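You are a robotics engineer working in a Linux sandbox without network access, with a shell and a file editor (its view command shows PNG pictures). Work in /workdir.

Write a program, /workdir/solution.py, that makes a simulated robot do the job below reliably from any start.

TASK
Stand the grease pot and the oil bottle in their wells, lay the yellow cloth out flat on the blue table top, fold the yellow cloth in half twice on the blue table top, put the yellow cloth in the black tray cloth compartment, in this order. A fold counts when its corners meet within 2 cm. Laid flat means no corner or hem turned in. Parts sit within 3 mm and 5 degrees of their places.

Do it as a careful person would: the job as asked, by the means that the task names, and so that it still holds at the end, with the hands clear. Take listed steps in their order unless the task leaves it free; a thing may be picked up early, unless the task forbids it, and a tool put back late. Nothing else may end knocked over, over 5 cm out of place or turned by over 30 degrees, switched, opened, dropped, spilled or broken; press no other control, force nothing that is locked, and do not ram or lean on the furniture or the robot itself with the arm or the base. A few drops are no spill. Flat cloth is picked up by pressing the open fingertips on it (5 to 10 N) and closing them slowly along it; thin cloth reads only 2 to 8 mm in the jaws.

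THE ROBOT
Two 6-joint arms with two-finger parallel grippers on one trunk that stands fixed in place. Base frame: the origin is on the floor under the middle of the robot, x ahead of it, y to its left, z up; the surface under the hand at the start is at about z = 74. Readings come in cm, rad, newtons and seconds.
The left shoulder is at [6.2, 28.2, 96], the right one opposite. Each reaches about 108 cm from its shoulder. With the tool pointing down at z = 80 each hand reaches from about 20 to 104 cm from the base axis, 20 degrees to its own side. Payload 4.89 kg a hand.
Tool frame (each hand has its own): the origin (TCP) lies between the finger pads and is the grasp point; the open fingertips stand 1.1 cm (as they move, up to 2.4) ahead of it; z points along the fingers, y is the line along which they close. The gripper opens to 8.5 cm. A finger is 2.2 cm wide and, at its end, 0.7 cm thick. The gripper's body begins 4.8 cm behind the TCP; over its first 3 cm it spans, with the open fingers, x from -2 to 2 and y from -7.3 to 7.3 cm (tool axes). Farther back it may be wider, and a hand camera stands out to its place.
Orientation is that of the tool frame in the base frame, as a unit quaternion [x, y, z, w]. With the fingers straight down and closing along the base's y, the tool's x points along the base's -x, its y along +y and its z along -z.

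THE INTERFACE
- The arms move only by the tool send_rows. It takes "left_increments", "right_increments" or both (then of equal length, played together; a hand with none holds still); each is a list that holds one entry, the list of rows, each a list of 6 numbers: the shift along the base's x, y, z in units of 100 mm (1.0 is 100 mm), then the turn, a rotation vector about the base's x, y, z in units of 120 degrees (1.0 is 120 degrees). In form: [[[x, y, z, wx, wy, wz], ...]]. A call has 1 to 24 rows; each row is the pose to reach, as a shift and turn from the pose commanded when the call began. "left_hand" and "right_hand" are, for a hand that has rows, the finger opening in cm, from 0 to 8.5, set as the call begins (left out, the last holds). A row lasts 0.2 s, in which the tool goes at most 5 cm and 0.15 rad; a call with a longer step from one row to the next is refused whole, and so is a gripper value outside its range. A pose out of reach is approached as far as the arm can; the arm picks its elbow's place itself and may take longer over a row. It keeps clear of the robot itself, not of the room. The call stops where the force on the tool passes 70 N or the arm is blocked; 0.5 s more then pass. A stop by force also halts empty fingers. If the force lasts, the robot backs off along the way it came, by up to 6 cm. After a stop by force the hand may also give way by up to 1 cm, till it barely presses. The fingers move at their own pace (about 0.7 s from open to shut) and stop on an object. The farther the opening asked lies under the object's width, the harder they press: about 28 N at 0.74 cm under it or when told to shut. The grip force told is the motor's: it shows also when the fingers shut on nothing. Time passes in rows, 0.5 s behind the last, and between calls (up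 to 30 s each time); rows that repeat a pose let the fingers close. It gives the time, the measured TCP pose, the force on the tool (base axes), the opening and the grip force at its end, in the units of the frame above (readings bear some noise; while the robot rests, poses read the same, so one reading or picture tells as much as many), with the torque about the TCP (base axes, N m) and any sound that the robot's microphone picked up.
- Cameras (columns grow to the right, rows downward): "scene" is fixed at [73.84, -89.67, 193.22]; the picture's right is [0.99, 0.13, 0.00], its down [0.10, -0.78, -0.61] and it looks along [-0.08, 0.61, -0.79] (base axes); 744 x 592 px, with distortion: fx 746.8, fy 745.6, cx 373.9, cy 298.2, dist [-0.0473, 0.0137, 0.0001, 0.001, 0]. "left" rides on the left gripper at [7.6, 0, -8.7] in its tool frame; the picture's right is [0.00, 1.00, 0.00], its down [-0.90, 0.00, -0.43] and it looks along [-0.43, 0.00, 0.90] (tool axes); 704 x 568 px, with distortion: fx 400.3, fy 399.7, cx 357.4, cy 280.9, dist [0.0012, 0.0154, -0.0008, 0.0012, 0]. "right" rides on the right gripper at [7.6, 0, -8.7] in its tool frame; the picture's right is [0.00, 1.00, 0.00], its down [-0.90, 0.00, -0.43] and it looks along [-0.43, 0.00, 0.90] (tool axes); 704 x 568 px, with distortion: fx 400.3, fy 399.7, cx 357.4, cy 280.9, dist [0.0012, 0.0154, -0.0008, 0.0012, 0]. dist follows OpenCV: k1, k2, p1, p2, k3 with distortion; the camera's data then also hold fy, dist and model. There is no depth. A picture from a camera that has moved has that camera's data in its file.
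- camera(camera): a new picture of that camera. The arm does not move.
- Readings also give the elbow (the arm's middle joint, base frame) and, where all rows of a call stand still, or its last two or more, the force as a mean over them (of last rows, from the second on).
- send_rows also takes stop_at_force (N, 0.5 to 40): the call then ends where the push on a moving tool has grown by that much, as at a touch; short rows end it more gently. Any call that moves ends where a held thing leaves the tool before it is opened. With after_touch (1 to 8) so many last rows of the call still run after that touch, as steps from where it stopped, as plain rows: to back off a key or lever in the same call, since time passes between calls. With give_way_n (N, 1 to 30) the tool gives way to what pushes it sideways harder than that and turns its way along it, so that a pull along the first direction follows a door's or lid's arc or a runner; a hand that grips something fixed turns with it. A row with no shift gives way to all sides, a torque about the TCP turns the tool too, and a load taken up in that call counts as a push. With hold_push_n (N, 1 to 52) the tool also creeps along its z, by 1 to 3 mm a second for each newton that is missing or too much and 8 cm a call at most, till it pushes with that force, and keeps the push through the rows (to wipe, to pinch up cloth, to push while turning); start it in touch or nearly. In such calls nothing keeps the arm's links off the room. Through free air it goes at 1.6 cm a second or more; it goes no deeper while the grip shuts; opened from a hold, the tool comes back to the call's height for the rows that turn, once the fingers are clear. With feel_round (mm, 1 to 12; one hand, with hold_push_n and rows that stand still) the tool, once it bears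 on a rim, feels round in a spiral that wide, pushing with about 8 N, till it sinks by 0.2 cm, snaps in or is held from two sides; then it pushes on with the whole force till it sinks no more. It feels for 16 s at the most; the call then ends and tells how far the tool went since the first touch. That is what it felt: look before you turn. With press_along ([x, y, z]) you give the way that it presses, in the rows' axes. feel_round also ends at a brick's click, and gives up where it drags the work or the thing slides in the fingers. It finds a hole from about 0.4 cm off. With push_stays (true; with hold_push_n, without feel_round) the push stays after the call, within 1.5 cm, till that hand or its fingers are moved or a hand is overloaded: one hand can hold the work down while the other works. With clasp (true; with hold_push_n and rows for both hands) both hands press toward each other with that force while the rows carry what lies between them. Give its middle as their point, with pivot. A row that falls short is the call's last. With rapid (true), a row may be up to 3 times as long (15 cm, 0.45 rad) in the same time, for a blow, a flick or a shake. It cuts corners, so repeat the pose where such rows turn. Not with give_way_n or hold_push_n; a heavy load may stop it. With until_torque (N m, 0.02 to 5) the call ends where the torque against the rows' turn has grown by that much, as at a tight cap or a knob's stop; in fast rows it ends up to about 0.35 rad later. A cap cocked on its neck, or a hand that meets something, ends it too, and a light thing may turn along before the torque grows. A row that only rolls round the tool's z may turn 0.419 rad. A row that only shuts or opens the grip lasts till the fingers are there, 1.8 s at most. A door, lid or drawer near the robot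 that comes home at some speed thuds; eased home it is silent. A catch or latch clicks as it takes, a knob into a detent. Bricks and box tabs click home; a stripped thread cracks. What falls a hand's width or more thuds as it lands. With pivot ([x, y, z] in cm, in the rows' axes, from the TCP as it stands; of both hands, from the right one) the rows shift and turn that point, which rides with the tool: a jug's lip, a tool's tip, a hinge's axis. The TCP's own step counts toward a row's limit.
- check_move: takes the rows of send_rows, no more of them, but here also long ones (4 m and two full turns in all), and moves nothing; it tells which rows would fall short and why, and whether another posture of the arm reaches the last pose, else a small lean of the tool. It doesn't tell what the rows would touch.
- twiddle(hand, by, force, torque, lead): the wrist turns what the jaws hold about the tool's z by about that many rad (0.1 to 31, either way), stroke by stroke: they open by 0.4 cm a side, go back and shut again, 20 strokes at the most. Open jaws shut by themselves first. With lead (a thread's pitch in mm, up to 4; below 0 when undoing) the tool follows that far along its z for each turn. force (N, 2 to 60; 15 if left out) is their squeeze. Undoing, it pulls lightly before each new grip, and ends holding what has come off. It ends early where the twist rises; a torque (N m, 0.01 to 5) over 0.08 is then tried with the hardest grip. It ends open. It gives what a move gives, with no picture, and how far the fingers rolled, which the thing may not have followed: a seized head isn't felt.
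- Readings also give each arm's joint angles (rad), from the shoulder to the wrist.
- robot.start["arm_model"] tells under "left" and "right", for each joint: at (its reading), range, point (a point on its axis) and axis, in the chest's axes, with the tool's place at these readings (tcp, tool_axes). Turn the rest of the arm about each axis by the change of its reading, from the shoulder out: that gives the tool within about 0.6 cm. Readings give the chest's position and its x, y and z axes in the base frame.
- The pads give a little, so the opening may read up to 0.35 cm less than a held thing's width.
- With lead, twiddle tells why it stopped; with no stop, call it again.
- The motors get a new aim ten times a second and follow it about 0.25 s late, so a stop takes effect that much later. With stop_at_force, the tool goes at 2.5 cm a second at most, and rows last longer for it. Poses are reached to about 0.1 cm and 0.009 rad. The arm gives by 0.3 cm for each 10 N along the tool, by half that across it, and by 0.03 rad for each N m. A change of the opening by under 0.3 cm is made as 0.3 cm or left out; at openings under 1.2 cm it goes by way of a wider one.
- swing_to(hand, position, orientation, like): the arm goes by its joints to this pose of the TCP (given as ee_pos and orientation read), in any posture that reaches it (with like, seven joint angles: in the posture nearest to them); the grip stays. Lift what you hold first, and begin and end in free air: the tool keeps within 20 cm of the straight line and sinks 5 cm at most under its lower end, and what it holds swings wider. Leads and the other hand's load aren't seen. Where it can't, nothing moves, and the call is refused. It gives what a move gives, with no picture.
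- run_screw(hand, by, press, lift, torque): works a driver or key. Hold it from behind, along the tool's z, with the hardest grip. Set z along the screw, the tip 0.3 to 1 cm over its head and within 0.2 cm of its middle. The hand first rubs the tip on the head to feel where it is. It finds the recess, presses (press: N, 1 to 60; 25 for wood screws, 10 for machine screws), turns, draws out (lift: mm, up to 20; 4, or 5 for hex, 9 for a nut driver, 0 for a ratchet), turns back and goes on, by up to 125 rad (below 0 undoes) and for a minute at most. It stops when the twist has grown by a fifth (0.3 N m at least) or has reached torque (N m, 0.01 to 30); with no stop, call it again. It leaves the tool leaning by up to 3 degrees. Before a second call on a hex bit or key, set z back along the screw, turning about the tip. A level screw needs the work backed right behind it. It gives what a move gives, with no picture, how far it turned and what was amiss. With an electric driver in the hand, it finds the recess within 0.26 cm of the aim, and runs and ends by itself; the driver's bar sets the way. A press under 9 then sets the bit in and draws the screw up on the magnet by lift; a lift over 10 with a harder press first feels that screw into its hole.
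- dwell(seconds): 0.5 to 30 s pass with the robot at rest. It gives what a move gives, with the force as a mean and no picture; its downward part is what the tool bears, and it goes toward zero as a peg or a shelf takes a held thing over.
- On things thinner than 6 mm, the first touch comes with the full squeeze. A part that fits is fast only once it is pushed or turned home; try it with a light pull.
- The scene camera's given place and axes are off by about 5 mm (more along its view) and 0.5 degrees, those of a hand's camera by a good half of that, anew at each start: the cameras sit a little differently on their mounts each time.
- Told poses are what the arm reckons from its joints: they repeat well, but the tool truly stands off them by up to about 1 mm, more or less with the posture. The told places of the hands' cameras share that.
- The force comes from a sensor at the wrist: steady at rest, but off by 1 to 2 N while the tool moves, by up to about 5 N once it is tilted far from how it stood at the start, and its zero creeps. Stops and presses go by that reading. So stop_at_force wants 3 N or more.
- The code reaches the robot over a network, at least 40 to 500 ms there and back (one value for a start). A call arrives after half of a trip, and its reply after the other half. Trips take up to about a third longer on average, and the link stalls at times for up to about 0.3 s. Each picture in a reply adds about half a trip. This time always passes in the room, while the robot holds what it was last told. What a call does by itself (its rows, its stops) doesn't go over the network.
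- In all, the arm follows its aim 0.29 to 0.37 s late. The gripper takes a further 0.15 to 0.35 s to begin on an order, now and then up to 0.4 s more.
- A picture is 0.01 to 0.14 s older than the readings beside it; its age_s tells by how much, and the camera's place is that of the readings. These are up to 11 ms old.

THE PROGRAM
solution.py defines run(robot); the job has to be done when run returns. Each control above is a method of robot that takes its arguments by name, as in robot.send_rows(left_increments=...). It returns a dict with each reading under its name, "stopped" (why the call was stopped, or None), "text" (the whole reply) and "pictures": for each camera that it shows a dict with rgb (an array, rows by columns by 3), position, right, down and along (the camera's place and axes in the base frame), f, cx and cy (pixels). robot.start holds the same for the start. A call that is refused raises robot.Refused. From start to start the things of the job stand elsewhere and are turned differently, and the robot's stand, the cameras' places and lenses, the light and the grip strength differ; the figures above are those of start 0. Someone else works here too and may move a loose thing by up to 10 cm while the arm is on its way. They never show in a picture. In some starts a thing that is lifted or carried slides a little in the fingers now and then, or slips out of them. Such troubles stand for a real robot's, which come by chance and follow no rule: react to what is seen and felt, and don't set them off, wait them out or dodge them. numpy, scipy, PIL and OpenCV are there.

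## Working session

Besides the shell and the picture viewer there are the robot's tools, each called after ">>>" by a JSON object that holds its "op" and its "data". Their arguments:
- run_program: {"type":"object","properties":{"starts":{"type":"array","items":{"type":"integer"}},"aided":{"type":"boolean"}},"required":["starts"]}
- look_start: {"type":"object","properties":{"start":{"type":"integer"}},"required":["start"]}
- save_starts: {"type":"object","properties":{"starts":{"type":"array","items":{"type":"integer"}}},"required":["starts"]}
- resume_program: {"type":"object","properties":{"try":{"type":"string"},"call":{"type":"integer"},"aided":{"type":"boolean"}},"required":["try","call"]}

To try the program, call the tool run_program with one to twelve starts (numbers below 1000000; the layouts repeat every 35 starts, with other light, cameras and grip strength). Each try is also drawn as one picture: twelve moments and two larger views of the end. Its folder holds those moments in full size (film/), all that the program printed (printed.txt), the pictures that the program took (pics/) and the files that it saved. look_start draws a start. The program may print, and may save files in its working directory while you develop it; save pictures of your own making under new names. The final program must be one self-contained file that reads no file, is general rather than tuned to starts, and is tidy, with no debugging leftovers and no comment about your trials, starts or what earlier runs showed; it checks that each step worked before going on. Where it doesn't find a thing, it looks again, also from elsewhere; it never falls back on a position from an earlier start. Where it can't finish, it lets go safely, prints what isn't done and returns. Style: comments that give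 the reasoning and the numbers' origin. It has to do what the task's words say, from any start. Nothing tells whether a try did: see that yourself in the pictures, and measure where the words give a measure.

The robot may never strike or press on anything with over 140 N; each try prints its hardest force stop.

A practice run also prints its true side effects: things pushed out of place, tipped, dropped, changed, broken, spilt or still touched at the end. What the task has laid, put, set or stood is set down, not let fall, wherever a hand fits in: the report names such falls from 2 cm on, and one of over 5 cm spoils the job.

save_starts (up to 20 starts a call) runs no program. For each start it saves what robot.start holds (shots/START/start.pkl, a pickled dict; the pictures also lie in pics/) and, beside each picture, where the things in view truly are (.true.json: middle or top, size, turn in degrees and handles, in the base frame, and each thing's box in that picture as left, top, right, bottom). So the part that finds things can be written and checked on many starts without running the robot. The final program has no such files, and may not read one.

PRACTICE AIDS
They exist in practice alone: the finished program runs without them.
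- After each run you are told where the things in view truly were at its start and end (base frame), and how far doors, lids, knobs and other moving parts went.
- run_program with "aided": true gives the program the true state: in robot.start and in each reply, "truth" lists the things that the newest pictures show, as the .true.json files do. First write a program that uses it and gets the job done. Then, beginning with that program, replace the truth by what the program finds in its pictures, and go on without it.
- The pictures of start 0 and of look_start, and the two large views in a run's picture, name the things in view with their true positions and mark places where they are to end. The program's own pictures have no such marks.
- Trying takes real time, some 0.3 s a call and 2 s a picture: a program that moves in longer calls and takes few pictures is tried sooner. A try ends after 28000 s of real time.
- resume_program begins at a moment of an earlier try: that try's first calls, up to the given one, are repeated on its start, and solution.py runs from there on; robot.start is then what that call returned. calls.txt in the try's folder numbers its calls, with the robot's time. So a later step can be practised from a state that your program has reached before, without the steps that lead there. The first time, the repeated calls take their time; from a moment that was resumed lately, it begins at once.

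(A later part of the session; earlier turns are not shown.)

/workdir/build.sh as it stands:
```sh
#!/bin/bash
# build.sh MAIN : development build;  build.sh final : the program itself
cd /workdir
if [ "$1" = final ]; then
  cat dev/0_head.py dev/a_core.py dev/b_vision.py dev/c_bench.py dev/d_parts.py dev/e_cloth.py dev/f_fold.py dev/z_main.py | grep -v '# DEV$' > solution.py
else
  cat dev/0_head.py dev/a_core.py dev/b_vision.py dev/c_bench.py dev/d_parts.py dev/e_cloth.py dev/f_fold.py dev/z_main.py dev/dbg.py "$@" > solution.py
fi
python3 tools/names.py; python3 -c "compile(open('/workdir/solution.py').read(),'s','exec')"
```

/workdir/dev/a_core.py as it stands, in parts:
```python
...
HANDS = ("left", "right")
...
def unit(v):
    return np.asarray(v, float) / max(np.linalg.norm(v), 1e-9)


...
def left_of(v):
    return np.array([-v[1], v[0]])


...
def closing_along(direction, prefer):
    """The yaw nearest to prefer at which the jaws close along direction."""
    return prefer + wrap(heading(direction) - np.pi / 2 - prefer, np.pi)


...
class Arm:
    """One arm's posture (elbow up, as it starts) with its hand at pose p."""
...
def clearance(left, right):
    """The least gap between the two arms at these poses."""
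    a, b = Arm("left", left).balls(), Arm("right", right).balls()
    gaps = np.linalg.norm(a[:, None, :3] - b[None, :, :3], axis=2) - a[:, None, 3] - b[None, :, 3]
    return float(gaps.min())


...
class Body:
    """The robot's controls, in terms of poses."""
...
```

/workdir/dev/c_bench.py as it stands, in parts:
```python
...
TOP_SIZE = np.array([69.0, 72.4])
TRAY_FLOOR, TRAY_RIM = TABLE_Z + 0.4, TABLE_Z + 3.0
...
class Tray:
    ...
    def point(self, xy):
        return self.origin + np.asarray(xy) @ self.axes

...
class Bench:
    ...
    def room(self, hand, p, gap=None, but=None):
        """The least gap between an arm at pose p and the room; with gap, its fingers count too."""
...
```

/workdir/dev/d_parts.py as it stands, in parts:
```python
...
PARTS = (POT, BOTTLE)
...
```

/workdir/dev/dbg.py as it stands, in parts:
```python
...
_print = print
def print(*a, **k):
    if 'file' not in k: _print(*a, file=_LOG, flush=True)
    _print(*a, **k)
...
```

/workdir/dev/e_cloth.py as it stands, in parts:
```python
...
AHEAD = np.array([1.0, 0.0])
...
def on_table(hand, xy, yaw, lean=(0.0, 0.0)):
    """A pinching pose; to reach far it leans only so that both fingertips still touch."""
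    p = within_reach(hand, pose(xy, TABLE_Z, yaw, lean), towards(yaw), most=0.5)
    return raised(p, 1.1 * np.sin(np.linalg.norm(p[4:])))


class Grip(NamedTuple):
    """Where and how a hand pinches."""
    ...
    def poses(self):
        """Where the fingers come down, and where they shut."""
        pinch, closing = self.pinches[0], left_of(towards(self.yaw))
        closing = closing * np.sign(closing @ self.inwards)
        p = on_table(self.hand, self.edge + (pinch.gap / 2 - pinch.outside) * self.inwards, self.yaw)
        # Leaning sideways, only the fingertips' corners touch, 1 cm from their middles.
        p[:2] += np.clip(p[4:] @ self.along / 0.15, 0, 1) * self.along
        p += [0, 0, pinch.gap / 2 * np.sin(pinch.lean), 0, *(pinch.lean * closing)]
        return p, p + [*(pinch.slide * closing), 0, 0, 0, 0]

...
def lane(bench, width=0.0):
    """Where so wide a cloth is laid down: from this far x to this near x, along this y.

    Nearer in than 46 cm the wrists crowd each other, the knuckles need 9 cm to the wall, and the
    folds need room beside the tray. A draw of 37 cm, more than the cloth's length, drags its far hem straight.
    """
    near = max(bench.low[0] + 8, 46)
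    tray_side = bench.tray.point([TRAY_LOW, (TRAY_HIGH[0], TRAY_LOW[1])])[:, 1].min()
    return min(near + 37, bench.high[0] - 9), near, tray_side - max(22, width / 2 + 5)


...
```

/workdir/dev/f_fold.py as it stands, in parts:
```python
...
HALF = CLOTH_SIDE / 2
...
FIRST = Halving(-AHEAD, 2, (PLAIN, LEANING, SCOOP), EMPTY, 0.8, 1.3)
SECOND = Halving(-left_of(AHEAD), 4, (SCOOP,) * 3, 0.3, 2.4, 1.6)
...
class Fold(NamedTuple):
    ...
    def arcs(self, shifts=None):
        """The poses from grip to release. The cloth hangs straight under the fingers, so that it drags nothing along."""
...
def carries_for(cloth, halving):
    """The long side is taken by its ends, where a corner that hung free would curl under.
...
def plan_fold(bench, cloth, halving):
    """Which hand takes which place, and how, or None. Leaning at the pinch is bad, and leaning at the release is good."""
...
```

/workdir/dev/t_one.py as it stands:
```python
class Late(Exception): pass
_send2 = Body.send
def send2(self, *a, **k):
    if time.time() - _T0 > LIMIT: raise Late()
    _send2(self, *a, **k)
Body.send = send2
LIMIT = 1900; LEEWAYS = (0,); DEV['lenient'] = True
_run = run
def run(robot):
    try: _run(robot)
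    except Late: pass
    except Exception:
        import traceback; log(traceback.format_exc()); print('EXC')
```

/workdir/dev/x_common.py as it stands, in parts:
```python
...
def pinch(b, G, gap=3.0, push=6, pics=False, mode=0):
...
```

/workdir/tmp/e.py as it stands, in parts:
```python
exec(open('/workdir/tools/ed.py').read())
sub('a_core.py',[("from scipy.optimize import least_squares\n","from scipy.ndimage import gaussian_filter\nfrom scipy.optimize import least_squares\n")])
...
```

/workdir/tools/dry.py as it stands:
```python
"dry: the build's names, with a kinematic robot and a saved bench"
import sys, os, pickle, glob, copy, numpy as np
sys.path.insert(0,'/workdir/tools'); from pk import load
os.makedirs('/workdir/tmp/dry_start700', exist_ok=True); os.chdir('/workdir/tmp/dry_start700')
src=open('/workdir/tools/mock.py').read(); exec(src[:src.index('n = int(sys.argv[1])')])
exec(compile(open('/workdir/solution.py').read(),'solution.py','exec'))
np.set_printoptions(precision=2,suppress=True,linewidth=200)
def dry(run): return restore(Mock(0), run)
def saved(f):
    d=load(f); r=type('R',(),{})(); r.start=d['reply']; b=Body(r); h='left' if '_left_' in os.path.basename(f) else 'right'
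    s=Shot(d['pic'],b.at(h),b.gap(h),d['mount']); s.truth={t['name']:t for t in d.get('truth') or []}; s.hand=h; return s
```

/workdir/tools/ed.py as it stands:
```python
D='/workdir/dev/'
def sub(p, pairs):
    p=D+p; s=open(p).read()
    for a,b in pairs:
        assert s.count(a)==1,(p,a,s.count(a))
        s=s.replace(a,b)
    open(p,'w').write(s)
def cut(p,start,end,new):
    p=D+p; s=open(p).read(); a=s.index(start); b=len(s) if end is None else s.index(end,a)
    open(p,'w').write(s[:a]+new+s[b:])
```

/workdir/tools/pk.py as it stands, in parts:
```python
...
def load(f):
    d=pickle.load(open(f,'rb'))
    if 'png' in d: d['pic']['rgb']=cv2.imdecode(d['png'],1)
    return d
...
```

```bash
cd /workdir && cat > tmp/d3.py <<'E'
exec(open('/workdir/tools/dry.py').read())
import json
log=lambda *a:None
class Q:
    def __init__(s,c): s.c=c
    def facing(s,way):
        sides=np.roll(s.c,-1,axis=0)-s.c
        return np.roll(s.c,-np.argmax([unit(x)@left_of(way) for x in sides]),axis=0)
Quadrangle=Q
bench=dry('065_start821')
for st in range(35):
    T={}
    for f in glob.glob(f'/workdir/shots/{st}/**/*.true.json',recursive=True):
        j=json.load(open(f)); 
        for t in (j if isinstance(j,list) else j.get('things',[])): T[t['name']]=t
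    c=np.array(T['blue table top'].get('centre',T['blue table top'].get('top'))[:2]); bench.low,bench.high=c-TOP_SIZE/2,c+TOP_SIZE/2
    bench.tray=Tray(np.array(T['black tray cloth compartment']['centre'][:2]),0.0)
    for p in PARTS: bench.posts[p.name]=(bench.tray.point(p.well),p.width/2,TRAY_FLOOR+p.height)
    far,near,y=lane(bench,28.5); r=''
    for dx in (-4,-2,0,1.5):
        for dy in (-2,0,2):
            x0=near+dx; q=np.array([[x0,y+dy-HALF],[x0+2*HALF,y+dy-HALF],[x0+2*HALF,y+dy+HALF],[x0,y+dy+HALF]])
            f=plan_fold(bench,q,FIRST); r+='-' if f is None else str(int(10*max(np.linalg.norm(g.poses()[0][4:]) for g in f.grips.values())))
        r+=' '
    _print(st,c.round(0),round(near),round(y),r)
E
python3 tmp/d3.py 2>&1 | cut -c1-160; grep -E '^CLOTH|^FLAT|^FOLD plan' runs/055_start725/log.txt | cut -c1-150
```

```text
Traceback (most recent call last):
  File "/workdir/tmp/d3.py", line 17, in <module>
    bench.tray=Tray(np.array(T['black tray cloth compartment']['centre'][:2]),0.0)
                             ~~~~~~~~~~~~~~~~~~~~~~~~~~~~~~~~~^^^^^^^^^^
KeyError: 'centre'
CLOTH 256 ([[56.3, -33.5, 74.1], [44.7, -30.7, 74.1], [42.1, -21.6, 74.9], [45.5, -44.5, 74.1]], 0.26, 80.7) [(0.9, '3:0.2'), (3.8, '3:10.6'), (3.8, '
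CLOTH 928 ([[44.1, -25.5, 74.2], [74.0, -24.8, 74.1], [74.8, -56.3, 74.3], [44.9, -54.9, 75.5]], 0.93, 76.0) [(0.7, '2:0.0'), (1.1, '3:0.3'), (1.5, '1
CLOTH 979 ([[74.4, -23.9, 74.6], [44.1, -24.3, 75.5], [44.1, -55.8, 75.4], [74.4, -55.3, 74.1]], 0.99, 75.5) [(0.8, '1:0.1'), (1.3, '0:0.1'), (1.3, '3
FLAT DONE
FOLD plan ['left', 'right'] 0.2 [[-1.52, 0.0, -0.08], [1.62, 0.0, 0.0]] [[0.2, -0.07], [0.2, 0.01]]
FOLD plan ['left', 'right'] 0.6 [[0.03, 0.01, -0.2], [0.03, -0.4, -0.02]] [[0.35, -0.33], [-0.42, 0.59]]
CLOTH 276 ([[34.4, -17.3, 74.6], [34.2, -15.5, 76.0], [34.1, -14.6, 74.8], [34.2, -14.6, 75.0]], 0.27, 77.4) [(0.9, '0:15.9'), (1.3, '0:0.2'), (2.5, '
CLOTH 617 ([[58.6, -54.3, 74.8], [53.7, -40.0, 74.1], [57.7, -27.0, 74.1], [75.6, -41.2, 75.4]], 0.63, 78.1) [(1.1, '3:0.6'), (2.4, '0:0.2'), (2.8, '1
CLOTH 652 ([[45.7, -60.3, 74.1], [55.5, -34.1, 74.1], [55.1, -18.6, 74.1], [69.4, -44.4, 75.4]], 0.67, 76.3) [(1.0, '3:0.5'), (1.4, '2:0.3'), (5.9, '2
CLOTH 949 ([[74.5, -56.4, 75.2], [74.3, -26.0, 74.1], [45.2, -24.8, 75.4], [44.5, -56.3, 75.4]], 0.95, 75.4) [(0.9, '3:0.1'), (1.1, '0:0.5'), (1.4, '2
FLAT DONE
FOLD plan ['left', 'right'] 0.6 [[-1.57, -0.0, -0.38], [1.57, 0.0, 0.6]] [[0.6, -0.38], [0.6, 0.6]]
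FOLD plan ['left', 'right'] 0.4 [[-0.02, -0.0, -0.2], [-0.02, -0.4, 0.01]] [[0.4, -0.48], [-0.39, 0.41]]
```

```bash
cd /workdir && python3 - <<'E'
s=open('/workdir/tmp/d3.py').read()
s=s.replace("np.array(T['black tray cloth compartment']['centre'][:2])","c+[-16+3.2,23.5]")
open('/workdir/tmp/d3.py','w').write(s)
E
python3 - <<'E'
import glob,json
for f in glob.glob('/workdir/shots/1/**/*scene*.true.json',recursive=True):
    j=json.load(open(f))
    for t in (j if isinstance(j,list) else j.get('things',[])): 
        if 'tray' in t['name'] or 'top' in t['name']: print({k:v for k,v in t.items() if k!='box'})
E
python3 tmp/d3.py 2>&1 | cut -c1-160
```

```text
{'name': 'blue table top', 'top': [54.8, -11.3, 74.0], 'size': [72.4, 69.0], 'yaw': 90.0}
{'name': 'black tray cloth compartment', 'top': [42.0, 12.2, 74.4], 'size': [20.6, 21.6], 'yaw': 90.0}
{'name': 'black tray', 'centre': [38.8, 12.2, 75.5], 'size': [21.5, 29.0, 3.0], 'yaw': -90.0, 'tilt': 0, 'foot_top_z': [74.0, 77.0]}
0 [65. -1.] 46 -11 000 000 000 000 
1 [ 55. -11.] 46 -21 000 000 000 000 
2 [55. -1.] 46 -11 000 000 000 000 
3 [ 70. -11.] 46 -21 000 000 000 000 
4 [55. -1.] 46 -11 000 000 000 000 
5 [ 75. -11.] 48 -21 000 000 000 000 
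6 [60.  4.] 46 -6 000 000 000 000 
Traceback (most recent call last):
  File "/workdir/tmp/d3.py", line 16, in <module>
    c=np.array(T['blue table top'].get('centre',T['blue table top'].get('top'))[:2]); bench.low,bench.high=c-TOP_SIZE/2,c+TOP_SIZE/2
               ~^^^^^^^^^^^^^^^^^^
KeyError: 'blue table top'
```

```bash
cd /workdir && python3 - <<'E'
s=open('/workdir/tmp/d3.py').read()
s=s.replace("""    c=np.array(T['blue table top'].get('centre',T['blue table top'].get('top'))[:2]);""","""    if 'blue table top' not in T and 'black tray' not in T: _print(st,'?',list(T)); continue
    c=np.array(T['blue table top']['top'][:2]) if 'blue table top' in T else np.array(T['black tray']['centre'][:2])-[-16,23.5]
    if tuple(c) in seen: continue
    seen.add(tuple(c));""").replace("for st in range(35):","seen=set()\nfor st in range(35):")
open('/workdir/tmp/d3.py','w').write(s)
E
python3 tmp/d3.py 2>&1 | cut -c1-160
```

```text
0 [65. -1.] 46 -11 000 000 000 000 
1 [ 55. -11.] 46 -21 000 000 000 000 
2 [55. -1.] 46 -11 000 000 000 000 
3 [ 70. -11.] 46 -21 000 000 000 000 
5 [ 75. -11.] 48 -21 000 000 000 000 
6 [60.  4.] 46 -6 000 000 000 000 
7 [80. -6.] 53 -16 000 000 000 000 
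10 [55. -6.] 46 -16 000 000 000 000 
11 [60. -6.] 46 -16 000 000 000 000 
12 [70. -6.] 46 -16 000 000 000 000 
16 [80. -6.] 53 -16 000 000 000 000 
19 [65.  4.] 46 -6 000 000 000 000 
22 [75. -1.] 48 -11 000 000 000 000 
23 [ 65. -11.] 46 -21 000 000 000 000 
24 [ 75. -31.] 48 -41 --2 -44 --- --- 
25 [ 55. -31.] 46 -41 322 432 --- --- 
32 [60. -6.] 46 -16 000 000 000 000 
33 [80.  4.] 53 -6 000 000 000 000 
```

```bash
cd /workdir && cat > tmp/d4.py <<'E'
exec(open('/workdir/tmp/d3.py').read().split("seen=set()")[0])
for c in ((74.8,-31.3),(54.8,-31.3)):
    c=np.array(c); bench.low,bench.high=c-TOP_SIZE/2,c+TOP_SIZE/2
    bench.tray=Tray(c+[-12.8,23.5],0.0)
    for p in PARTS: bench.posts[p.name]=(bench.tray.point(p.well),p.width/2,TRAY_FLOOR+p.height)
    _print(c,lane(bench,28.5))
    for x0 in (38,40,42,43,44,45,46,47):
        r=''
        for y in (-43,-42,-41,-40,-39,-38,-37):
            q=np.array([[x0,y-HALF],[x0+2*HALF,y-HALF],[x0+2*HALF,y+HALF],[x0,y+HALF]])
            f=plan_fold(bench,q,FIRST)
            if f: r+='  %.2f/%.1f'%(max(np.linalg.norm(g.poses()[0][4:]) for g in f.grips.values()),f.lean)
            else:
                cs=carries_for(q,FIRST); best=[]
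                for turns in itertools.product((-1,0,1),repeat=2):
                    grips={h:Grip(h,k.start,-AHEAD,-k.aside,closing_along(-AHEAD,t*np.pi),FIRST.pinches) for h,k,t in zip(HANDS,cs,turns)}
                    fo=Fold(dict(zip(HANDS,cs)),grips,-AHEAD,0); a=fo.arcs()
                    why=''.join(ch for ch,ok in (('F',all(Arm(h,g.poses()[0]).fits for h,g in grips.items())),('R',all(bench.room(h,g.poses()[0],2.6)>0.1 for h,g in grips.items())),('C',clearance(*(g.poses()[0] for g in grips.values()))>0),('f',all(Arm(h,p).fits for h in a for p in a[h])),('r',all(bench.room(h,p)>0.5 for h in a for p in a[h])),('c',min(map(clearance,a['left'],a['right']))>0.5)) if not ok)
                    best.append(why)
                r+='%10s'%','.join(sorted(set(best),key=len)[:2])
        _print(x0,r)
E
python3 tmp/d4.py 2>&1 | cut -c1-160
```

```text
[ 74.8 -31.3] (np.float64(85.3), np.float64(48.3), np.float64(-40.55))
38   0.20/0.0  0.16/0.0  0.12/0.0  0.08/0.0  0.04/0.0  0.00/0.0  0.00/0.0
40   0.28/0.2  0.24/0.2  0.20/0.2  0.16/0.0  0.12/0.0  0.08/0.0  0.04/0.0
42   0.36/0.2  0.32/0.2  0.28/0.2  0.24/0.2  0.20/0.2  0.16/0.2  0.12/0.2
43       F,Ff      F,Ff  0.32/0.2  0.28/0.2  0.24/0.2  0.20/0.2      F,Ff
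44   0.48/0.2      F,Ff      F,Ff      F,Ff      F,Ff      F,Ff      F,Ff
45       F,Ff  0.48/0.4  0.44/0.2  0.40/0.2      F,Ff      F,Ff      F,Ff
46       F,Ff      F,Ff  0.48/0.4  0.44/0.4  0.40/0.2  0.36/0.2  0.32/0.2
47       F,Ff      F,Ff      F,Ff  0.48/0.4  0.44/0.4  0.40/0.4  0.36/0.4
[ 54.8 -31.3] (np.float64(80.3), 46, np.float64(-40.55))
38   0.20/0.0  0.16/0.0  0.12/0.0  0.08/0.0  0.04/0.0  0.00/0.0  0.00/0.0
40   0.28/0.2  0.24/0.2  0.20/0.2  0.16/0.0  0.12/0.0  0.08/0.0  0.04/0.0
42   0.36/0.2  0.32/0.2  0.28/0.2  0.24/0.2  0.20/0.2  0.16/0.2  0.12/0.2
43       F,Ff      F,Ff  0.32/0.2  0.28/0.2  0.24/0.2  0.20/0.2      F,Ff
44   0.48/0.2      F,Ff      F,Ff      F,Ff      F,Ff      F,Ff      F,Ff
45       F,Ff  0.48/0.4  0.44/0.2  0.40/0.2      F,Ff      F,Ff      F,Ff
46       F,Ff      F,Ff  0.48/0.4  0.44/0.4  0.40/0.2  0.36/0.2  0.32/0.2
47       F,Ff      F,Ff      F,Ff  0.48/0.4  0.44/0.4  0.40/0.4  0.36/0.4
```

```bash
cd /workdir && cat > tmp/e1.py <<'E'
exec(open('/workdir/tools/ed.py').read())
sub('e_cloth.py',[
("""        p = on_table(self.hand, self.edge + (pinch.gap / 2 - pinch.outside) * self.inwards, self.yaw)
        # Leaning sideways, only the fingertips' corners touch, 1 cm from their middles.
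        p[:2] += np.clip(p[4:] @ self.along / 0.15, 0, 1) * self.along
""","""        middle = self.edge + (pinch.gap / 2 - pinch.outside) * self.inwards
        # Leaning sideways, only the fingertips' corners touch, 1 cm from their middles.
        sideways = on_table(self.hand, middle, self.yaw)[4:] @ self.along
        p = on_table(self.hand, middle + np.clip(sideways / 0.15, 0, 1) * self.along, self.yaw)
"""),
("near = max(bench.low[0] + 8, 46)","near = max(bench.low[0] + 6, 46)"),
("tray_side - max(22, width / 2 + 5)","tray_side - max(21, width / 2 + 5)")])
s=open('/workdir/tmp/d3.py').read()
s=s.replace("f=plan_fold(bench,q,FIRST); r+=","f=plan_fold(bench,q,FIRST); h=q.copy(); h[1:3,0]-=HALF; h[:,0]-=1.5; f2=plan_fold(bench,h,SECOND); r+='!' if f2 is None else 'L' if 'left' in f2.grips else ''; r+=")
open('/workdir/tmp/d3.py','w').write(s)
E
python3 tmp/e1.py; ./build.sh dev/t_one.py; python3 tmp/d3.py 2>&1 | cut -c1-160
```

```text
undefined []
unused ['START', '_picture', 'restore', 'stage']
0 [65. -1.] 46 -10 0L0L0 00L0 00L0 000 
1 [ 55. -11.] 46 -20 000 000 000 000 
2 [55. -1.] 46 -10 0L0L0 00L0 00L0 000 
3 [ 70. -11.] 46 -20 000 000 000 000 
5 [ 75. -11.] 46 -20 000 000 000 000 
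6 [60.  4.] 46 -5 L0L0L0 L0L0L0 L0L0L0 L0L0L0 
7 [80. -6.] 51 -15 000 000 000 000 
10 [55. -6.] 46 -15 000 000 000 000 
11 [60. -6.] 46 -15 000 000 000 000 
12 [70. -6.] 46 -15 000 000 000 000 
16 [80. -6.] 51 -15 000 000 000 000 
19 [65.  4.] 46 -5 L0L0L0 L0L0L0 L0L0L0 L0L0L0 
22 [75. -1.] 46 -10 0L0L0 00L0 00L0 000 
23 [ 65. -11.] 46 -20 000 000 000 000 
24 [ 75. -31.] 46 -40 322 432 -44 --4 
25 [ 55. -31.] 46 -40 322 432 -43 --4 
32 [60. -6.] 46 -15 000 000 000 000 
33 [80.  4.] 51 -5 L0L0L0 0L0L0 00L0 00L0 
```

```bash
cd /workdir && cat > dev/t_all.py <<'E'
class Late(Exception): pass
_send2 = Body.send
def send2(self, *a, **k):
    if time.time() - _T0 > LIMIT: raise Late()
    _send2(self, *a, **k)
Body.send = send2
LIMIT = 3900
_run = run
def run(robot):
    try: _run(robot)
    except Late: log('LATE')
    except Exception:
        import traceback; log(traceback.format_exc()); print('EXC')
E
./build.sh dev/t_all.py
```

```text
undefined []
unused ['START', '_picture', 'restore', 'stage']
```

>>> {"op": "run_program", "data": {"starts": [811,815,822,823,824,825,826,827,828,829,830,838], "aided": true}}

```text
start 811: the program ran to its end; ended at 1466 s after 894 calls; force stops 0; side effects: none; picture: runs/068_start811/film.png
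truly, at the start (base frame, cm): grease pot middle [68.5, 34.6, 76.7], turned -163.0 degrees; oil bottle middle [62.9, 15.2, 78.2], turned -131.0 degrees; yellow cloth middle [54.5, -0.6, 76.3], its own corners [[62.7, -4.2, 74.4], [55.3, 0.9, 74.1], [57.4, 8.7, 75.5], [47.2, -11.5, 74.1]], 24% lying open; blue table top top [59.8, 3.7, 74.0], turned 90.0 degrees; black tray cloth compartment top [47.0, 27.2, 74.4], turned 90.0 degrees; black tray middle [43.8, 27.2, 75.5], turned -90.0 degrees; red tape gun middle [45.2, 59.4, 76.9], turned 10.0 degrees; copper choke middle [61.5, -43.5, 75.8], turned -90.0 degrees; thumb nut middle [69.0, -43.5, 76.3], turned -90.0 degrees; copper choke middle [54.5, -43.5, 75.8], turned -90.0 degrees
truly, at the end (base frame, cm): grease pot middle [32.9, 29.4, 77.1], turned -76.0 degrees; oil bottle middle [33.1, 23.6, 78.6], turned -176.0 degrees; yellow cloth middle [47.0, 28.4, 74.9], its own corners [[39.7, 20.5, 74.5], [40.0, 20.8, 75.0], [40.2, 20.9, 75.1], [40.0, 22.4, 76.0]], 26% lying open; blue table top top [59.8, 3.7, 74.0], turned 90.0 degrees; black tray cloth compartment top [47.3, 28.0, 74.4], turned 92.0 degrees; red tape gun middle [45.2, 59.4, 76.9], turned 10.0 degrees; brush clip middle [54.5, -49.7, 75.5], turned -90.0 degrees; motor bearing middle [54.5, -56.0, 75.3], turned -90.0 degrees; copper choke middle [54.5, -43.5, 75.8], turned -90.0 degrees; motor bearing middle [54.5, -62.0, 75.3], turned -90.0 degrees
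Attempt 1 at the cloth has failed: the cloth does not come to lie folded in its compartment.
The job is done.

start 815: the program ran to its end; ended at 1379 s after 722 calls; force stops 0; side effects: kit cloth is still touched; picture: runs/068_start815/film.png
truly, at the start (base frame, cm): grease pot middle [66.4, -3.7, 76.7], turned 57.0 degrees; oil bottle middle [73.3, 15.4, 78.2], turned -170.0 degrees; yellow cloth middle [47.8, -12.5, 76.0], its own corners [[57.4, -13.3, 74.1], [47.0, -11.2, 74.1], [47.1, -6.6, 75.3], [45.8, -24.9, 74.1]], 25% lying open; blue table top top [54.8, -6.3, 74.0], turned 90.0 degrees; black tray middle [38.8, 17.2, 75.5], turned -90.0 degrees; thumb nut middle [64.0, -53.5, 76.3], turned -90.0 degrees; copper choke middle [56.5, -53.5, 75.8], turned -90.0 degrees
truly, at the end (base frame, cm): grease pot middle [27.3, 19.0, 77.1], turned 53.0 degrees; oil bottle middle [27.3, 13.2, 78.6], turned -167.0 degrees; yellow cloth middle [54.6, -15.2, 74.8], its own corners [[50.4, -29.7, 79.3], [50.8, -0.1, 80.1], [45.5, 0.4, 74.7], [45.8, -30.8, 74.5]], 53% lying open; blue table top top [54.8, -6.3, 74.0], turned 90.0 degrees; black tray cloth compartment top [41.6, 17.5, 74.4], turned 91.0 degrees; black tray middle [38.3, 17.4, 75.5], turned -89.0 degrees; copper choke middle [49.5, -53.5, 75.8], turned -90.0 degrees; copper choke middle [56.5, -53.5, 75.8], turned -90.0 degrees; thumb nut middle [64.0, -53.5, 76.3], turned -90.0 degrees; motor parts board middle [57.0, -63.0, 75.3], turned -90.0 degrees
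truly, parts that move: brown carton right wall turns from 90 (shut) to 0 (open) degrees: 2 at the start, 2 to 2 on the way, 2 at the end; brown carton right bottom flap turns from 90 (shut) to 0 (open) degrees: -0 at the start, -0 to -0 on the way, -0 at the end; brown carton back wall turns from 90 (shut) to 0 (open) degrees: 178 at the start, 178 to 178 on the way, 178 at the end; brown carton right top flap turns from 90 (shut) to 0 (open) degrees: -0 at the start, -0 to -0 on the way, -0 at the end
Attempt 1 at the cloth has failed: the cloth does not come to lie folded in its compartment.
Attempt 2 at the cloth has failed: the cloth does not come to lie folded in its compartment.

start 822: the program ran to its end; ended at 755 s after 335 calls; force stops 0; side effects: none; picture: runs/068_start822/film.png
truly, at the start (base frame, cm): grease pot middle [71.9, 20.7, 76.7], turned -3.0 degrees; oil bottle middle [82.5, 21.0, 78.2], turned 127.0 degrees; yellow cloth middle [60.5, 1.9, 76.2], its own corners [[70.2, -0.4, 74.2], [60.4, 3.5, 74.1], [57.5, 10.7, 78.9], [60.5, -10.6, 74.2]], 27% lying open; blue table top top [64.8, -1.3, 74.0], turned 90.0 degrees; black tray cloth compartment top [52.0, 22.2, 74.4], turned 90.0 degrees; thumb nut middle [74.0, -48.5, 76.3], turned -90.0 degrees; copper choke middle [66.5, -48.5, 75.8], turned -90.0 degrees; copper choke middle [59.5, -48.5, 75.8], turned -90.0 degrees; thumb nut middle [74.0, -54.5, 76.3], turned -90.0 degrees; black tray middle [48.8, 22.2, 75.5], turned -90.0 degrees; motor brush middle [66.5, -54.7, 75.7], turned -90.0 degrees; brush clip middle [59.5, -54.7, 75.5], turned -90.0 degrees; motor parts board middle [67.0, -58.0, 75.3], turned -90.0 degrees; bearing cap middle [73.8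, -60.5, 75.6], turned -90.0 degrees; red tape gun middle [50.2, 54.4, 76.9], turned 10.0 degrees
truly, at the end (base frame, cm): grease pot middle [37.5, 23.8, 77.1], turned -10.0 degrees; oil bottle middle [37.5, 18.1, 78.6], turned 125.0 degrees; yellow cloth middle [51.6, 22.1, 74.9], its own corners [[44.2, 14.7, 74.5], [43.9, 15.0, 75.7], [44.1, 15.0, 74.8], [44.2, 14.6, 74.7]], 25% lying open; blue table top top [64.8, -1.3, 74.0], turned 90.0 degrees; black tray cloth compartment top [51.9, 22.0, 74.4], turned 90.0 degrees; red tape gun middle [50.2, 54.4, 76.9], turned 10.0 degrees
The job is done.

start 823: the program ran to its end; ended at 695 s after 378 calls; force stops 0; side effects: none; picture: runs/068_start823/film.png
truly, at the start (base frame, cm): grease pot middle [69.8, 12.9, 76.7], turned -100.0 degrees; oil bottle middle [59.4, 13.0, 78.2], turned 88.0 degrees; yellow cloth middle [50.8, -11.5, 76.2], its own corners [[60.0, -12.5, 74.4], [50.5, -10.1, 74.1], [48.0, -1.5, 77.4], [51.5, -23.5, 74.1]], 27% lying open; blue table top top [54.8, -11.3, 74.0], turned 90.0 degrees; black tray cloth compartment top [42.0, 12.2, 74.4], turned 90.0 degrees; red tape gun middle [40.2, 44.4, 76.9], turned 10.0 degrees; black tray middle [38.8, 12.2, 75.5], turned -90.0 degrees; thumb nut middle [64.0, -58.5, 76.3], turned -90.0 degrees; copper choke middle [56.5, -58.5, 75.8], turned -90.0 degrees; order label middle [59.3, 62.0, 81.5], turned -90.0 degrees; copper choke middle [49.5, -58.5, 75.8], turned -90.0 degrees; thumb nut middle [64.0, -64.5, 76.3], turned -90.0 degrees; label feeder middle [61.9, 62.0, 77.7], turned -90.0 degrees; motor brush middle [56.5, -64.7, 75.7], turned -90.0 degrees
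truly, at the end (base frame, cm): grease pot middle [27.7, 14.2, 77.1], turned -88.0 degrees; oil bottle middle [27.7, 8.4, 78.6], turned 101.0 degrees; yellow cloth middle [41.6, 12.2, 74.9], its own corners [[34.6, 4.6, 74.7], [34.6, 5.1, 75.3], [36.5, 4.7, 74.8], [34.7, 4.7, 74.8]], 25% lying open; blue table top top [54.8, -11.3, 74.0], turned 90.0 degrees; black tray cloth compartment top [42.1, 12.4, 74.4], turned 90.0 degrees; red tape gun middle [40.2, 44.4, 76.9], turned 10.0 degrees; copper choke middle [49.5, -58.5, 75.8], turned -90.0 degrees; order label middle [59.3, 62.0, 81.5], turned -90.0 degrees; brown carton back wall middle [36.8, 68.0, 75.1], turned to 178.0 degrees (shut 90.0, open 0.0); brush clip middle [49.5, -64.7, 75.5], turned -90.0 degrees; brown carton right top flap middle [45.3, 65.0, 74.5], turned to -0.0 degrees (shut 90.0, open 0.0); brown carton back top flap middle [45.7, 68.0, 75.1], turned to 0.0 degrees (shut 90.0, open 0.0); copper choke middle [56.5, -58.5, 75.8], turned -90.0 degrees
truly, parts that move: brown carton right wall turns from 90 (shut) to 0 (open) degrees: 2 at the start, 2 to 2 on the way, 2 at the end; brown carton back wall turns from 90 (shut) to 0 (open) degrees: 178 at the start, 178 to 178 on the way, 178 at the end; brown carton right bottom flap turns from 90 (shut) to 0 (open) degrees: -0 at the start, -0 to -0 on the way, -0 at the end; brown carton back bottom flap turns from 90 (shut) to 0 (open) degrees: 0 at the start, 0 to 0 on the way, 0 at the end; brown carton back top flap turns from 90 (shut) to 0 (open) degrees: 0 at the start, 0 to 0 on the way, 0 at the end; brown carton right top flap turns from 90 (shut) to 0 (open) degrees: -0 at the start, -0 to -0 on the way, -0 at the end
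The job is done.

start 824: the program ran to its end; ended at 1459 s after 783 calls; force stops 0; side effects: kit cloth is still touched; picture: runs/068_start824/film.png
truly, at the start (base frame, cm): grease pot middle [82.0, 26.2, 76.7], turned -81.0 degrees; oil bottle middle [78.2, 17.5, 78.2], turned 96.0 degrees; yellow cloth middle [61.5, -2.6, 76.2], its own corners [[69.1, -6.9, 74.6], [62.3, -1.1, 74.1], [61.3, 9.5, 74.1], [55.5, -13.4, 74.1]], 27% lying open; blue table top top [64.8, 3.7, 74.0], turned 90.0 degrees; black tray cloth compartment top [52.0, 27.2, 74.4], turned 90.0 degrees; red tape gun middle [50.2, 59.4, 76.9], turned 10.0 degrees; black tray middle [48.8, 27.2, 75.5], turned -90.0 degrees; order label middle [69.3, 77.0, 81.5], turned -90.0 degrees; copper choke middle [59.5, -43.5, 75.8], turned -90.0 degrees; copper choke middle [66.5, -43.5, 75.8], turned -90.0 degrees; thumb nut middle [74.0, -43.5, 76.3], turned -90.0 degrees; label feeder middle [71.9, 77.0, 77.7], turned -90.0 degrees; brown carton right top flap middle [55.3, 80.0, 74.5], turned to -0.0 degrees (shut 90.0, open 0.0)
truly, at the end (base frame, cm): oil bottle middle [37.8, 22.7, 78.6], turned 93.0 degrees; yellow cloth middle [50.6, -7.8, 74.7], its own corners [[57.4, -12.6, 74.1], [43.7, 12.1, 75.5], [64.1, -9.4, 75.3], [43.1, -28.1, 76.1]], 46% lying open; blue table top top [64.8, 3.7, 74.0], turned 90.0 degrees; black tray cloth compartment top [52.1, 26.9, 74.4], turned 91.0 degrees; black tray middle [48.8, 26.9, 75.5], turned -89.0 degrees; copper choke middle [66.5, -43.5, 75.8], turned -90.0 degrees; copper choke middle [59.5, -43.5, 75.8], turned -90.0 degrees; thumb nut middle [74.0, -43.5, 76.3], turned -90.0 degrees; motor brush middle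 [66.5, -49.7, 75.7], turned -90.0 degrees; brush clip middle [59.5, -49.7, 75.5], turned -90.0 degrees; thumb nut middle [74.0, -49.5, 76.3], turned -90.0 degrees; motor parts board middle [67.0, -53.0, 75.3], turned -90.0 degrees
truly, parts that move: brown carton right top flap turns from 90 (shut) to 0 (open) degrees: -0 at the start, -0 to -0 on the way, -0 at the end
Attempt 1 at the cloth has failed: the corners of a fold do not meet.
Attempt 2 at the cloth has failed: the cloth does not come to lie folded in its compartment.

start 825: the program ran to its end; ended at 1475 s after 762 calls; force stops 0; side effects: kit cloth is still touched; picture: runs/068_start825/film.png
truly, at the start (base frame, cm): grease pot middle [76.1, 13.0, 76.7], turned 158.0 degrees; oil bottle middle [86.0, 17.4, 78.2], turned 160.0 degrees; yellow cloth middle [64.3, -14.9, 76.2], its own corners [[71.2, -22.5, 75.0], [64.5, -13.0, 74.1], [67.7, -4.9, 74.1], [54.3, -22.8, 74.1]], 24% lying open; blue table top top [69.8, -6.3, 74.0], turned 90.0 degrees; black tray cloth compartment top [57.0, 17.2, 74.4], turned 90.0 degrees; black tray middle [53.8, 17.2, 75.5], turned -90.0 degrees; red tape gun middle [55.2, 49.4, 76.9], turned 10.0 degrees; copper choke middle [64.5, -53.5, 75.8], turned -90.0 degrees
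truly, at the end (base frame, cm): grease pot middle [43.1, 19.0, 77.1], turned 169.0 degrees; oil bottle middle [43.1, 13.2, 78.6], turned 157.0 degrees; yellow cloth middle [44.9, -23.7, 74.5], its own corners [[37.6, -29.9, 74.1], [38.7, -30.4, 74.1], [38.1, -30.0, 74.0], [37.4, -29.8, 74.2]], 25% lying open; blue table top top [69.8, -6.3, 74.0], turned 90.0 degrees; black tray cloth compartment top [57.5, 17.2, 74.4], turned 90.0 degrees; copper choke middle [64.5, -53.5, 75.8], turned -90.0 degrees; brush clip middle [64.5, -59.7, 75.5], turned -90.0 degrees; copper choke middle [71.5, -53.5, 75.8], turned -90.0 degrees; red tape gun middle [55.2, 49.4, 76.9], turned 10.0 degrees; motor brush middle [71.5, -59.7, 75.7], turned -90.0 degrees
truly, parts that move: brown carton right bottom flap turns from 90 (shut) to 0 (open) degrees: -0 at the start, -0 to -0 on the way, -0 at the end
Attempt 1 at the cloth has failed: the corners of a fold do not meet.

start 826: the program ran to its end; ended at 1428 s after 838 calls; force stops 0; side effects: kit cloth is still touched; picture: runs/068_start826/film.png
truly, at the start (base frame, cm): grease pot middle [72.8, 4.7, 76.7], turned 89.0 degrees; oil bottle middle [60.6, 17.1, 78.2], turned -39.0 degrees; yellow cloth middle [54.8, -12.5, 76.0], its own corners [[62.6, -20.4, 74.1], [56.1, -11.2, 74.1], [57.0, -2.2, 74.1], [45.6, -21.5, 74.2]], 26% lying open; blue table top top [54.8, -6.3, 74.0], turned 90.0 degrees; black tray cloth compartment top [42.0, 17.2, 74.4], turned 90.0 degrees; copper choke middle [56.5, -53.5, 75.8], turned -90.0 degrees; red tape gun middle [40.2, 49.4, 76.9], turned 10.0 degrees; copper choke middle [49.5, -53.5, 75.8], turned -90.0 degrees; thumb nut middle [64.0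, -53.5, 76.3], turned -90.0 degrees; order label middle [59.3, 67.0, 81.5], turned -90.0 degrees
truly, at the end (base frame, cm): grease pot middle [26.7, 19.0, 77.1], turned 96.0 degrees; oil bottle middle [26.7, 13.3, 78.6], turned -42.0 degrees; yellow cloth middle [49.9, -24.7, 74.6], its own corners [[42.6, -31.3, 74.7], [42.8, -31.9, 75.1], [42.0, -30.4, 74.6], [42.8, -31.4, 74.6]], 23% lying open; blue table top top [54.8, -6.3, 74.0], turned 90.0 degrees; black tray cloth compartment top [41.0, 17.3, 74.4], turned 90.0 degrees; copper choke middle [49.5, -53.5, 75.8], turned -90.0 degrees; copper choke middle [56.5, -53.5, 75.8], turned -90.0 degrees; brush clip middle [49.5, -59.7, 75.5], turned -90.0 degrees; motor brush middle [56.5, -59.7, 75.7], turned -90.0 degrees; black tray middle [37.8, 17.3, 75.5], turned -90.0 degrees; motor parts board middle [57.0, -63.0, 75.3], turned -90.0 degrees; motor bearing middle [49.5, -66.0, 75.3], turned -90.0 degrees
truly, parts that move: brown carton right wall turns from 90 (shut) to 0 (open) degrees: 2 at the start, 2 to 2 on the way, 2 at the end; brown carton right bottom flap turns from 90 (shut) to 0 (open) degrees: -0 at the start, -0 to -0 on the way, -0 at the end; brown carton back wall turns from 90 (shut) to 0 (open) degrees: 178 at the start, 178 to 178 on the way, 178 at the end
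Attempt 1 at the cloth has failed: the corners of a fold do not meet.

start 827: the program ran to its end; ended at 1090 s after 465 calls; force stops 0; side effects: none; picture: runs/068_start827/film.png
truly, at the start (base frame, cm): grease pot middle [80.4, 19.0, 76.7], turned -14.0 degrees; oil bottle middle [84.5, 8.8, 78.2], turned 141.0 degrees; yellow cloth middle [67.8, -5.5, 76.2], its own corners [[77.8, -7.3, 74.1], [67.8, -3.3, 74.1], [67.1, 1.0, 77.4], [67.8, -17.5, 74.1]], 26% lying open; blue table top top [74.8, -1.3, 74.0], turned 90.0 degrees; black tray cloth compartment top [62.0, 22.2, 74.4], turned 90.0 degrees; copper choke middle [69.5, -48.5, 75.8], turned -90.0 degrees; copper choke middle [76.5, -48.5, 75.8], turned -90.0 degrees; black tray middle [58.8, 22.2, 75.5], turned -90.0 degrees; thumb nut middle [84.0, -48.5, 76.3], turned -90.0 degrees; brush clip middle [69.5, -54.7, 75.5], turned -90.0 degrees; motor brush middle [76.5, -54.7, 75.7], turned -90.0 degrees; red tape gun middle [60.2, 54.4, 76.9], turned 10.0 degrees; thumb nut middle [84.0, -54.5, 76.3], turned -90.0 degrees; motor parts board middle [77.0, -58.0, 75.3], turned -90.0 degrees; motor bearing middle [69.5, -61.0, 75.3], turned -90.0 degrees; motor brush middle [76.5, -60.5, 75.7], turned -90.0 degrees
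truly, at the end (base frame, cm): grease pot middle [48.0, 23.9, 77.1], turned -10.0 degrees; oil bottle middle [48.0, 18.1, 78.6], turned 137.0 degrees; yellow cloth middle [62.1, 21.9, 74.9], its own corners [[54.4, 16.3, 75.5], [54.1, 14.9, 75.1], [54.2, 14.6, 75.0], [54.7, 14.0, 75.0]], 26% lying open; blue table top top [74.8, -1.3, 74.0], turned 90.0 degrees; black tray cloth compartment top [62.4, 22.2, 74.4], turned 90.0 degrees
The job is done.

start 828: the program ran to its end; ended at 765 s after 437 calls; force stops 0; side effects: none; picture: runs/068_start828/film.png
truly, at the start (base frame, cm): grease pot middle [83.5, 15.0, 76.7], turned -48.0 degrees; oil bottle middle [79.4, -6.5, 78.2], turned -7.0 degrees; yellow cloth middle [60.5, -11.4, 76.2], its own corners [[69.2, -16.0, 74.1], [60.7, -9.2, 74.1], [62.1, 0.2, 74.9], [52.8, -20.2, 74.1]], 25% lying open; blue table top top [64.8, -11.3, 74.0], turned 90.0 degrees; black tray cloth compartment top [52.0, 12.2, 74.4], turned 90.0 degrees; black tray middle [48.8, 12.2, 75.5], turned -90.0 degrees; thumb nut middle [74.0, -58.5, 76.3], turned -90.0 degrees; copper choke middle [66.5, -58.5, 75.8], turned -90.0 degrees; copper choke middle [59.5, -58.5, 75.8], turned -90.0 degrees; thumb nut middle [74.0, -64.5, 76.3], turned -90.0 degrees; red tape gun middle [50.2, 44.4, 76.9], turned 10.0 degrees; motor brush middle [66.5, -64.7, 75.7], turned -90.0 degrees; brush clip middle [59.5, -64.7, 75.5], turned -90.0 degrees; motor parts board middle [67.0, -68.0, 75.3], turned -90.0 degrees; bearing cap middle [73.8, -70.5, 75.6], turned -90.0 degrees; motor brush middle [66.5, -70.5, 75.7], turned -90.0 degrees
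truly, at the end (base frame, cm): grease pot middle [37.8, 14.1, 77.1], turned -52.0 degrees; oil bottle middle [37.8, 8.2, 78.6], turned -11.0 degrees; yellow cloth middle [52.0, 12.8, 74.8], its own corners [[45.1, 5.3, 75.0], [44.7, 5.5, 75.3], [44.3, 6.1, 76.2], [45.0, 5.2, 74.9]], 26% lying open; blue table top top [64.8, -11.3, 74.0], turned 90.0 degrees; black tray cloth compartment top [52.1, 12.3, 74.4], turned 90.0 degrees; red tape gun middle [50.2, 44.4, 76.9], turned 10.0 degrees; brown carton back wall middle [46.8, 68.0, 75.1], turned to 178.0 degrees (shut 90.0, open 0.0)
truly, parts that move: brown carton right bottom flap turns from 90 (shut) to 0 (open) degrees: -0 at the start, -0 to -0 on the way, -0 at the end; brown carton back bottom flap turns from 90 (shut) to 0 (open) degrees: 0 at the start, 0 to 0 on the way, 0 at the end; brown carton right wall turns from 90 (shut) to 0 (open) degrees: 2 at the start, 2 to 2 on the way, 2 at the end; brown carton back wall turns from 90 (shut) to 0 (open) degrees: 178 at the start, 178 to 178 on the way, 178 at the end
The job is done.

start 829: the program ran to its end; ended at 111 s after 71 calls; force stops 0; side effects: none; picture: runs/068_start829/film.png
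truly, at the start (base frame, cm): grease pot middle [84.0, 0.7, 76.7], turned -2.0 degrees; oil bottle middle [82.9, -14.8, 78.2], turned 90.0 degrees; yellow cloth middle [63.4, -35.9, 76.2], its own corners [[70.8, -41.0, 74.3], [63.4, -35.2, 74.1], [66.4, -31.0, 76.7], [58.2, -46.9, 74.1]], 25% lying open; blue table top top [74.8, -31.3, 74.0], turned 90.0 degrees; black tray cloth compartment top [62.0, -7.8, 74.4], turned 90.0 degrees; black tray middle [58.8, -7.8, 75.5], turned -90.0 degrees; red tape gun middle [60.2, 24.4, 76.9], turned 10.0 degrees
truly, at the end (base frame, cm): grease pot middle [84.0, 0.7, 76.7], turned -2.0 degrees; oil bottle middle [82.9, -14.8, 78.2], turned 90.0 degrees; yellow cloth middle [63.4, -35.9, 76.2], its own corners [[70.8, -41.0, 74.3], [63.4, -35.2, 74.1], [66.4, -31.0, 76.7], [58.2, -46.9, 74.1]], 25% lying open; blue table top top [74.8, -31.3, 74.0], turned 90.0 degrees; black tray cloth compartment top [62.0, -7.8, 74.4], turned 90.0 degrees; brown carton back bottom flap middle [47.9, 48.0, 75.1], turned to 0.0 degrees (shut 90.0, open 0.0); brown carton right bottom flap middle [48.3, 45.0, 74.5], turned to -0.0 degrees (shut 90.0, open 0.0); brown carton left bottom flap middle [48.3, 67.0, 74.8], turned to 0.0 degrees (shut 90.0, open 0.0)
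truly, parts that move: brown carton back bottom flap turns from 90 (shut) to 0 (open) degrees: 0 at the start, 0 to 0 on the way, 0 at the end; brown carton right bottom flap turns from 90 (shut) to 0 (open) degrees: -0 at the start, -0 to -0 on the way, -0 at the end; brown carton left bottom flap turns from 90 (shut) to 0 (open) degrees: 0 at the start, 0 to 0 on the way, 0 at the end
Stopped: the tray's labels are not to be made out.
Not done: stand the grease pot in its well; stand the oil bottle in its well; lay the cloth out flat; fold the cloth twice; put the cloth in its compartment.

start 830: the program ran to its end; ended at 535 s after 288 calls; force stops 0; side effects: none; picture: runs/068_start830/film.png
truly, at the start (base frame, cm): grease pot middle [70.3, -22.7, 76.7], turned -179.0 degrees; oil bottle middle [68.0, 1.1, 78.2], turned -7.0 degrees; yellow cloth middle [45.7, -32.2, 76.1], its own corners [[56.3, -33.5, 74.1], [44.7, -30.7, 74.1], [42.1, -21.6, 74.9], [45.5, -44.5, 74.1]], 26% lying open; blue table top top [54.8, -31.3, 74.0], turned 90.0 degrees; black tray cloth compartment top [42.1, -7.8, 74.4], turned 90.0 degrees; black tray middle [38.8, -7.8, 75.5], turned -90.0 degrees; copper choke middle [56.5, -78.5, 75.8], turned -90.0 degrees; thumb nut middle [64.0, -78.5, 76.3], turned -90.0 degrees; copper choke middle [49.5, -78.5, 75.8], turned -90.0 degrees; thumb nut middle [64.0, -84.5, 76.3], turned -90.0 degrees; motor brush middle [56.5, -84.7, 75.7], turned -90.0 degrees; brush clip middle [49.5, -84.7, 75.5], turned -90.0 degrees; red tape gun middle [40.2, 24.4, 76.9], turned 10.0 degrees; motor parts board middle [57.0, -88.0, 75.3], turned -90.0 degrees; motor brush middle [56.5, -90.5, 75.7], turned -90.0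 degrees; bearing cap middle [63.8, -90.5, 75.6], turned -90.0 degrees
truly, at the end (base frame, cm): yellow cloth middle [41.8, -7.6, 74.9], its own corners [[34.8, -15.0, 75.3], [33.8, -14.5, 74.8], [34.5, -15.3, 75.0], [35.2, -15.0, 74.9]], 25% lying open; blue table top top [54.8, -31.3, 74.0], turned 90.0 degrees; brown carton back bottom flap middle [27.9, 48.0, 75.1], turned to 0.0 degrees (shut 90.0, open 0.0); brown carton back top flap middle [45.7, 48.0, 75.1], turned to 0.0 degrees (shut 90.0, open 0.0); order label middle [59.3, 42.0, 81.5], turned -90.0 degrees
truly, parts that move: brown carton back wall turns from 90 (shut) to 0 (open) degrees: 178 at the start, 178 to 178 on the way, 178 at the end; brown carton back bottom flap turns from 90 (shut) to 0 (open) degrees: 0 at the start, 0 to 0 on the way, 0 at the end; brown carton right wall turns from 90 (shut) to 0 (open) degrees: 2 at the start, 2 to 2 on the way, 2 at the end; brown carton back top flap turns from 90 (shut) to 0 (open) degrees: 0 at the start, 0 to 0 on the way, 0 at the end; brown carton right bottom flap turns from 90 (shut) to 0 (open) degrees: -0 at the start, -0 to -0 on the way, -0 at the end; brown carton left wall turns from 90 (shut) to 0 (open) degrees: 2 at the start, 2 to 2 on the way, 2 at the end; brown carton front bottom flap turns from 90 (shut) to 0 (open) degrees: 0 at the start, 0 to 0 on the way, 0 at the end; brown carton left bottom flap turns from 90 (shut) to 0 (open) degrees: 0 at the start, 0 to 0 on the way, 0 at the end
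The job is done.

start 838: the program ran to its end; ended at 1470 s after 772 calls; force stops 0; side effects: kit cloth is still touched; picture: runs/068_start838/film.png
truly, at the start (base frame, cm): grease pot middle [92.5, 10.7, 76.7], turned -43.0 degrees; oil bottle middle [92.2, 21.5, 78.2], turned 82.0 degrees; yellow cloth middle [67.7, 2.1, 76.1], its own corners [[76.9, 1.8, 74.2], [66.9, 3.4, 74.1], [64.4, 12.5, 74.1], [66.8, -10.4, 74.1]], 26% lying open; blue table top top [79.8, 3.7, 74.0], turned 90.0 degrees; black tray cloth compartment top [67.0, 27.2, 74.4], turned 90.0 degrees; black tray middle [63.8, 27.2, 75.5], turned -90.0 degrees; red tape gun middle [65.2, 59.4, 76.9], turned 10.0 degrees; copper choke middle [74.5, -43.5, 75.8], turned -90.0 degrees; copper choke middle [81.5, -43.5, 75.8], turned -90.0 degrees
truly, at the end (base frame, cm): grease pot middle [52.2, 28.7, 77.1], turned -60.0 degrees; oil bottle middle [52.2, 22.9, 78.6], turned 81.0 degrees; yellow cloth middle [54.4, -2.2, 75.1], its own corners [[49.7, -13.4, 74.5], [62.3, -0.5, 75.8], [60.3, 5.8, 74.3], [49.2, -13.4, 74.8]], 28% lying open; blue table top top [79.8, 3.7, 74.0], turned 90.0 degrees; black tray cloth compartment top [66.5, 27.0, 74.4], turned 90.0 degrees; black tray middle [63.3, 27.0, 75.5], turned -90.0 degrees; copper choke middle [74.5, -43.5, 75.8], turned -90.0 degrees; copper choke middle [81.5, -43.5, 75.8], turned -90.0 degrees; brush clip middle [74.5, -49.7, 75.5], turned -90.0 degrees
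Attempt 1 at the cloth has failed: the cloth does not come to lie folded in its compartment.
Attempt 2 at the cloth has failed: the cloth does not come to lie folded in its compartment.
```

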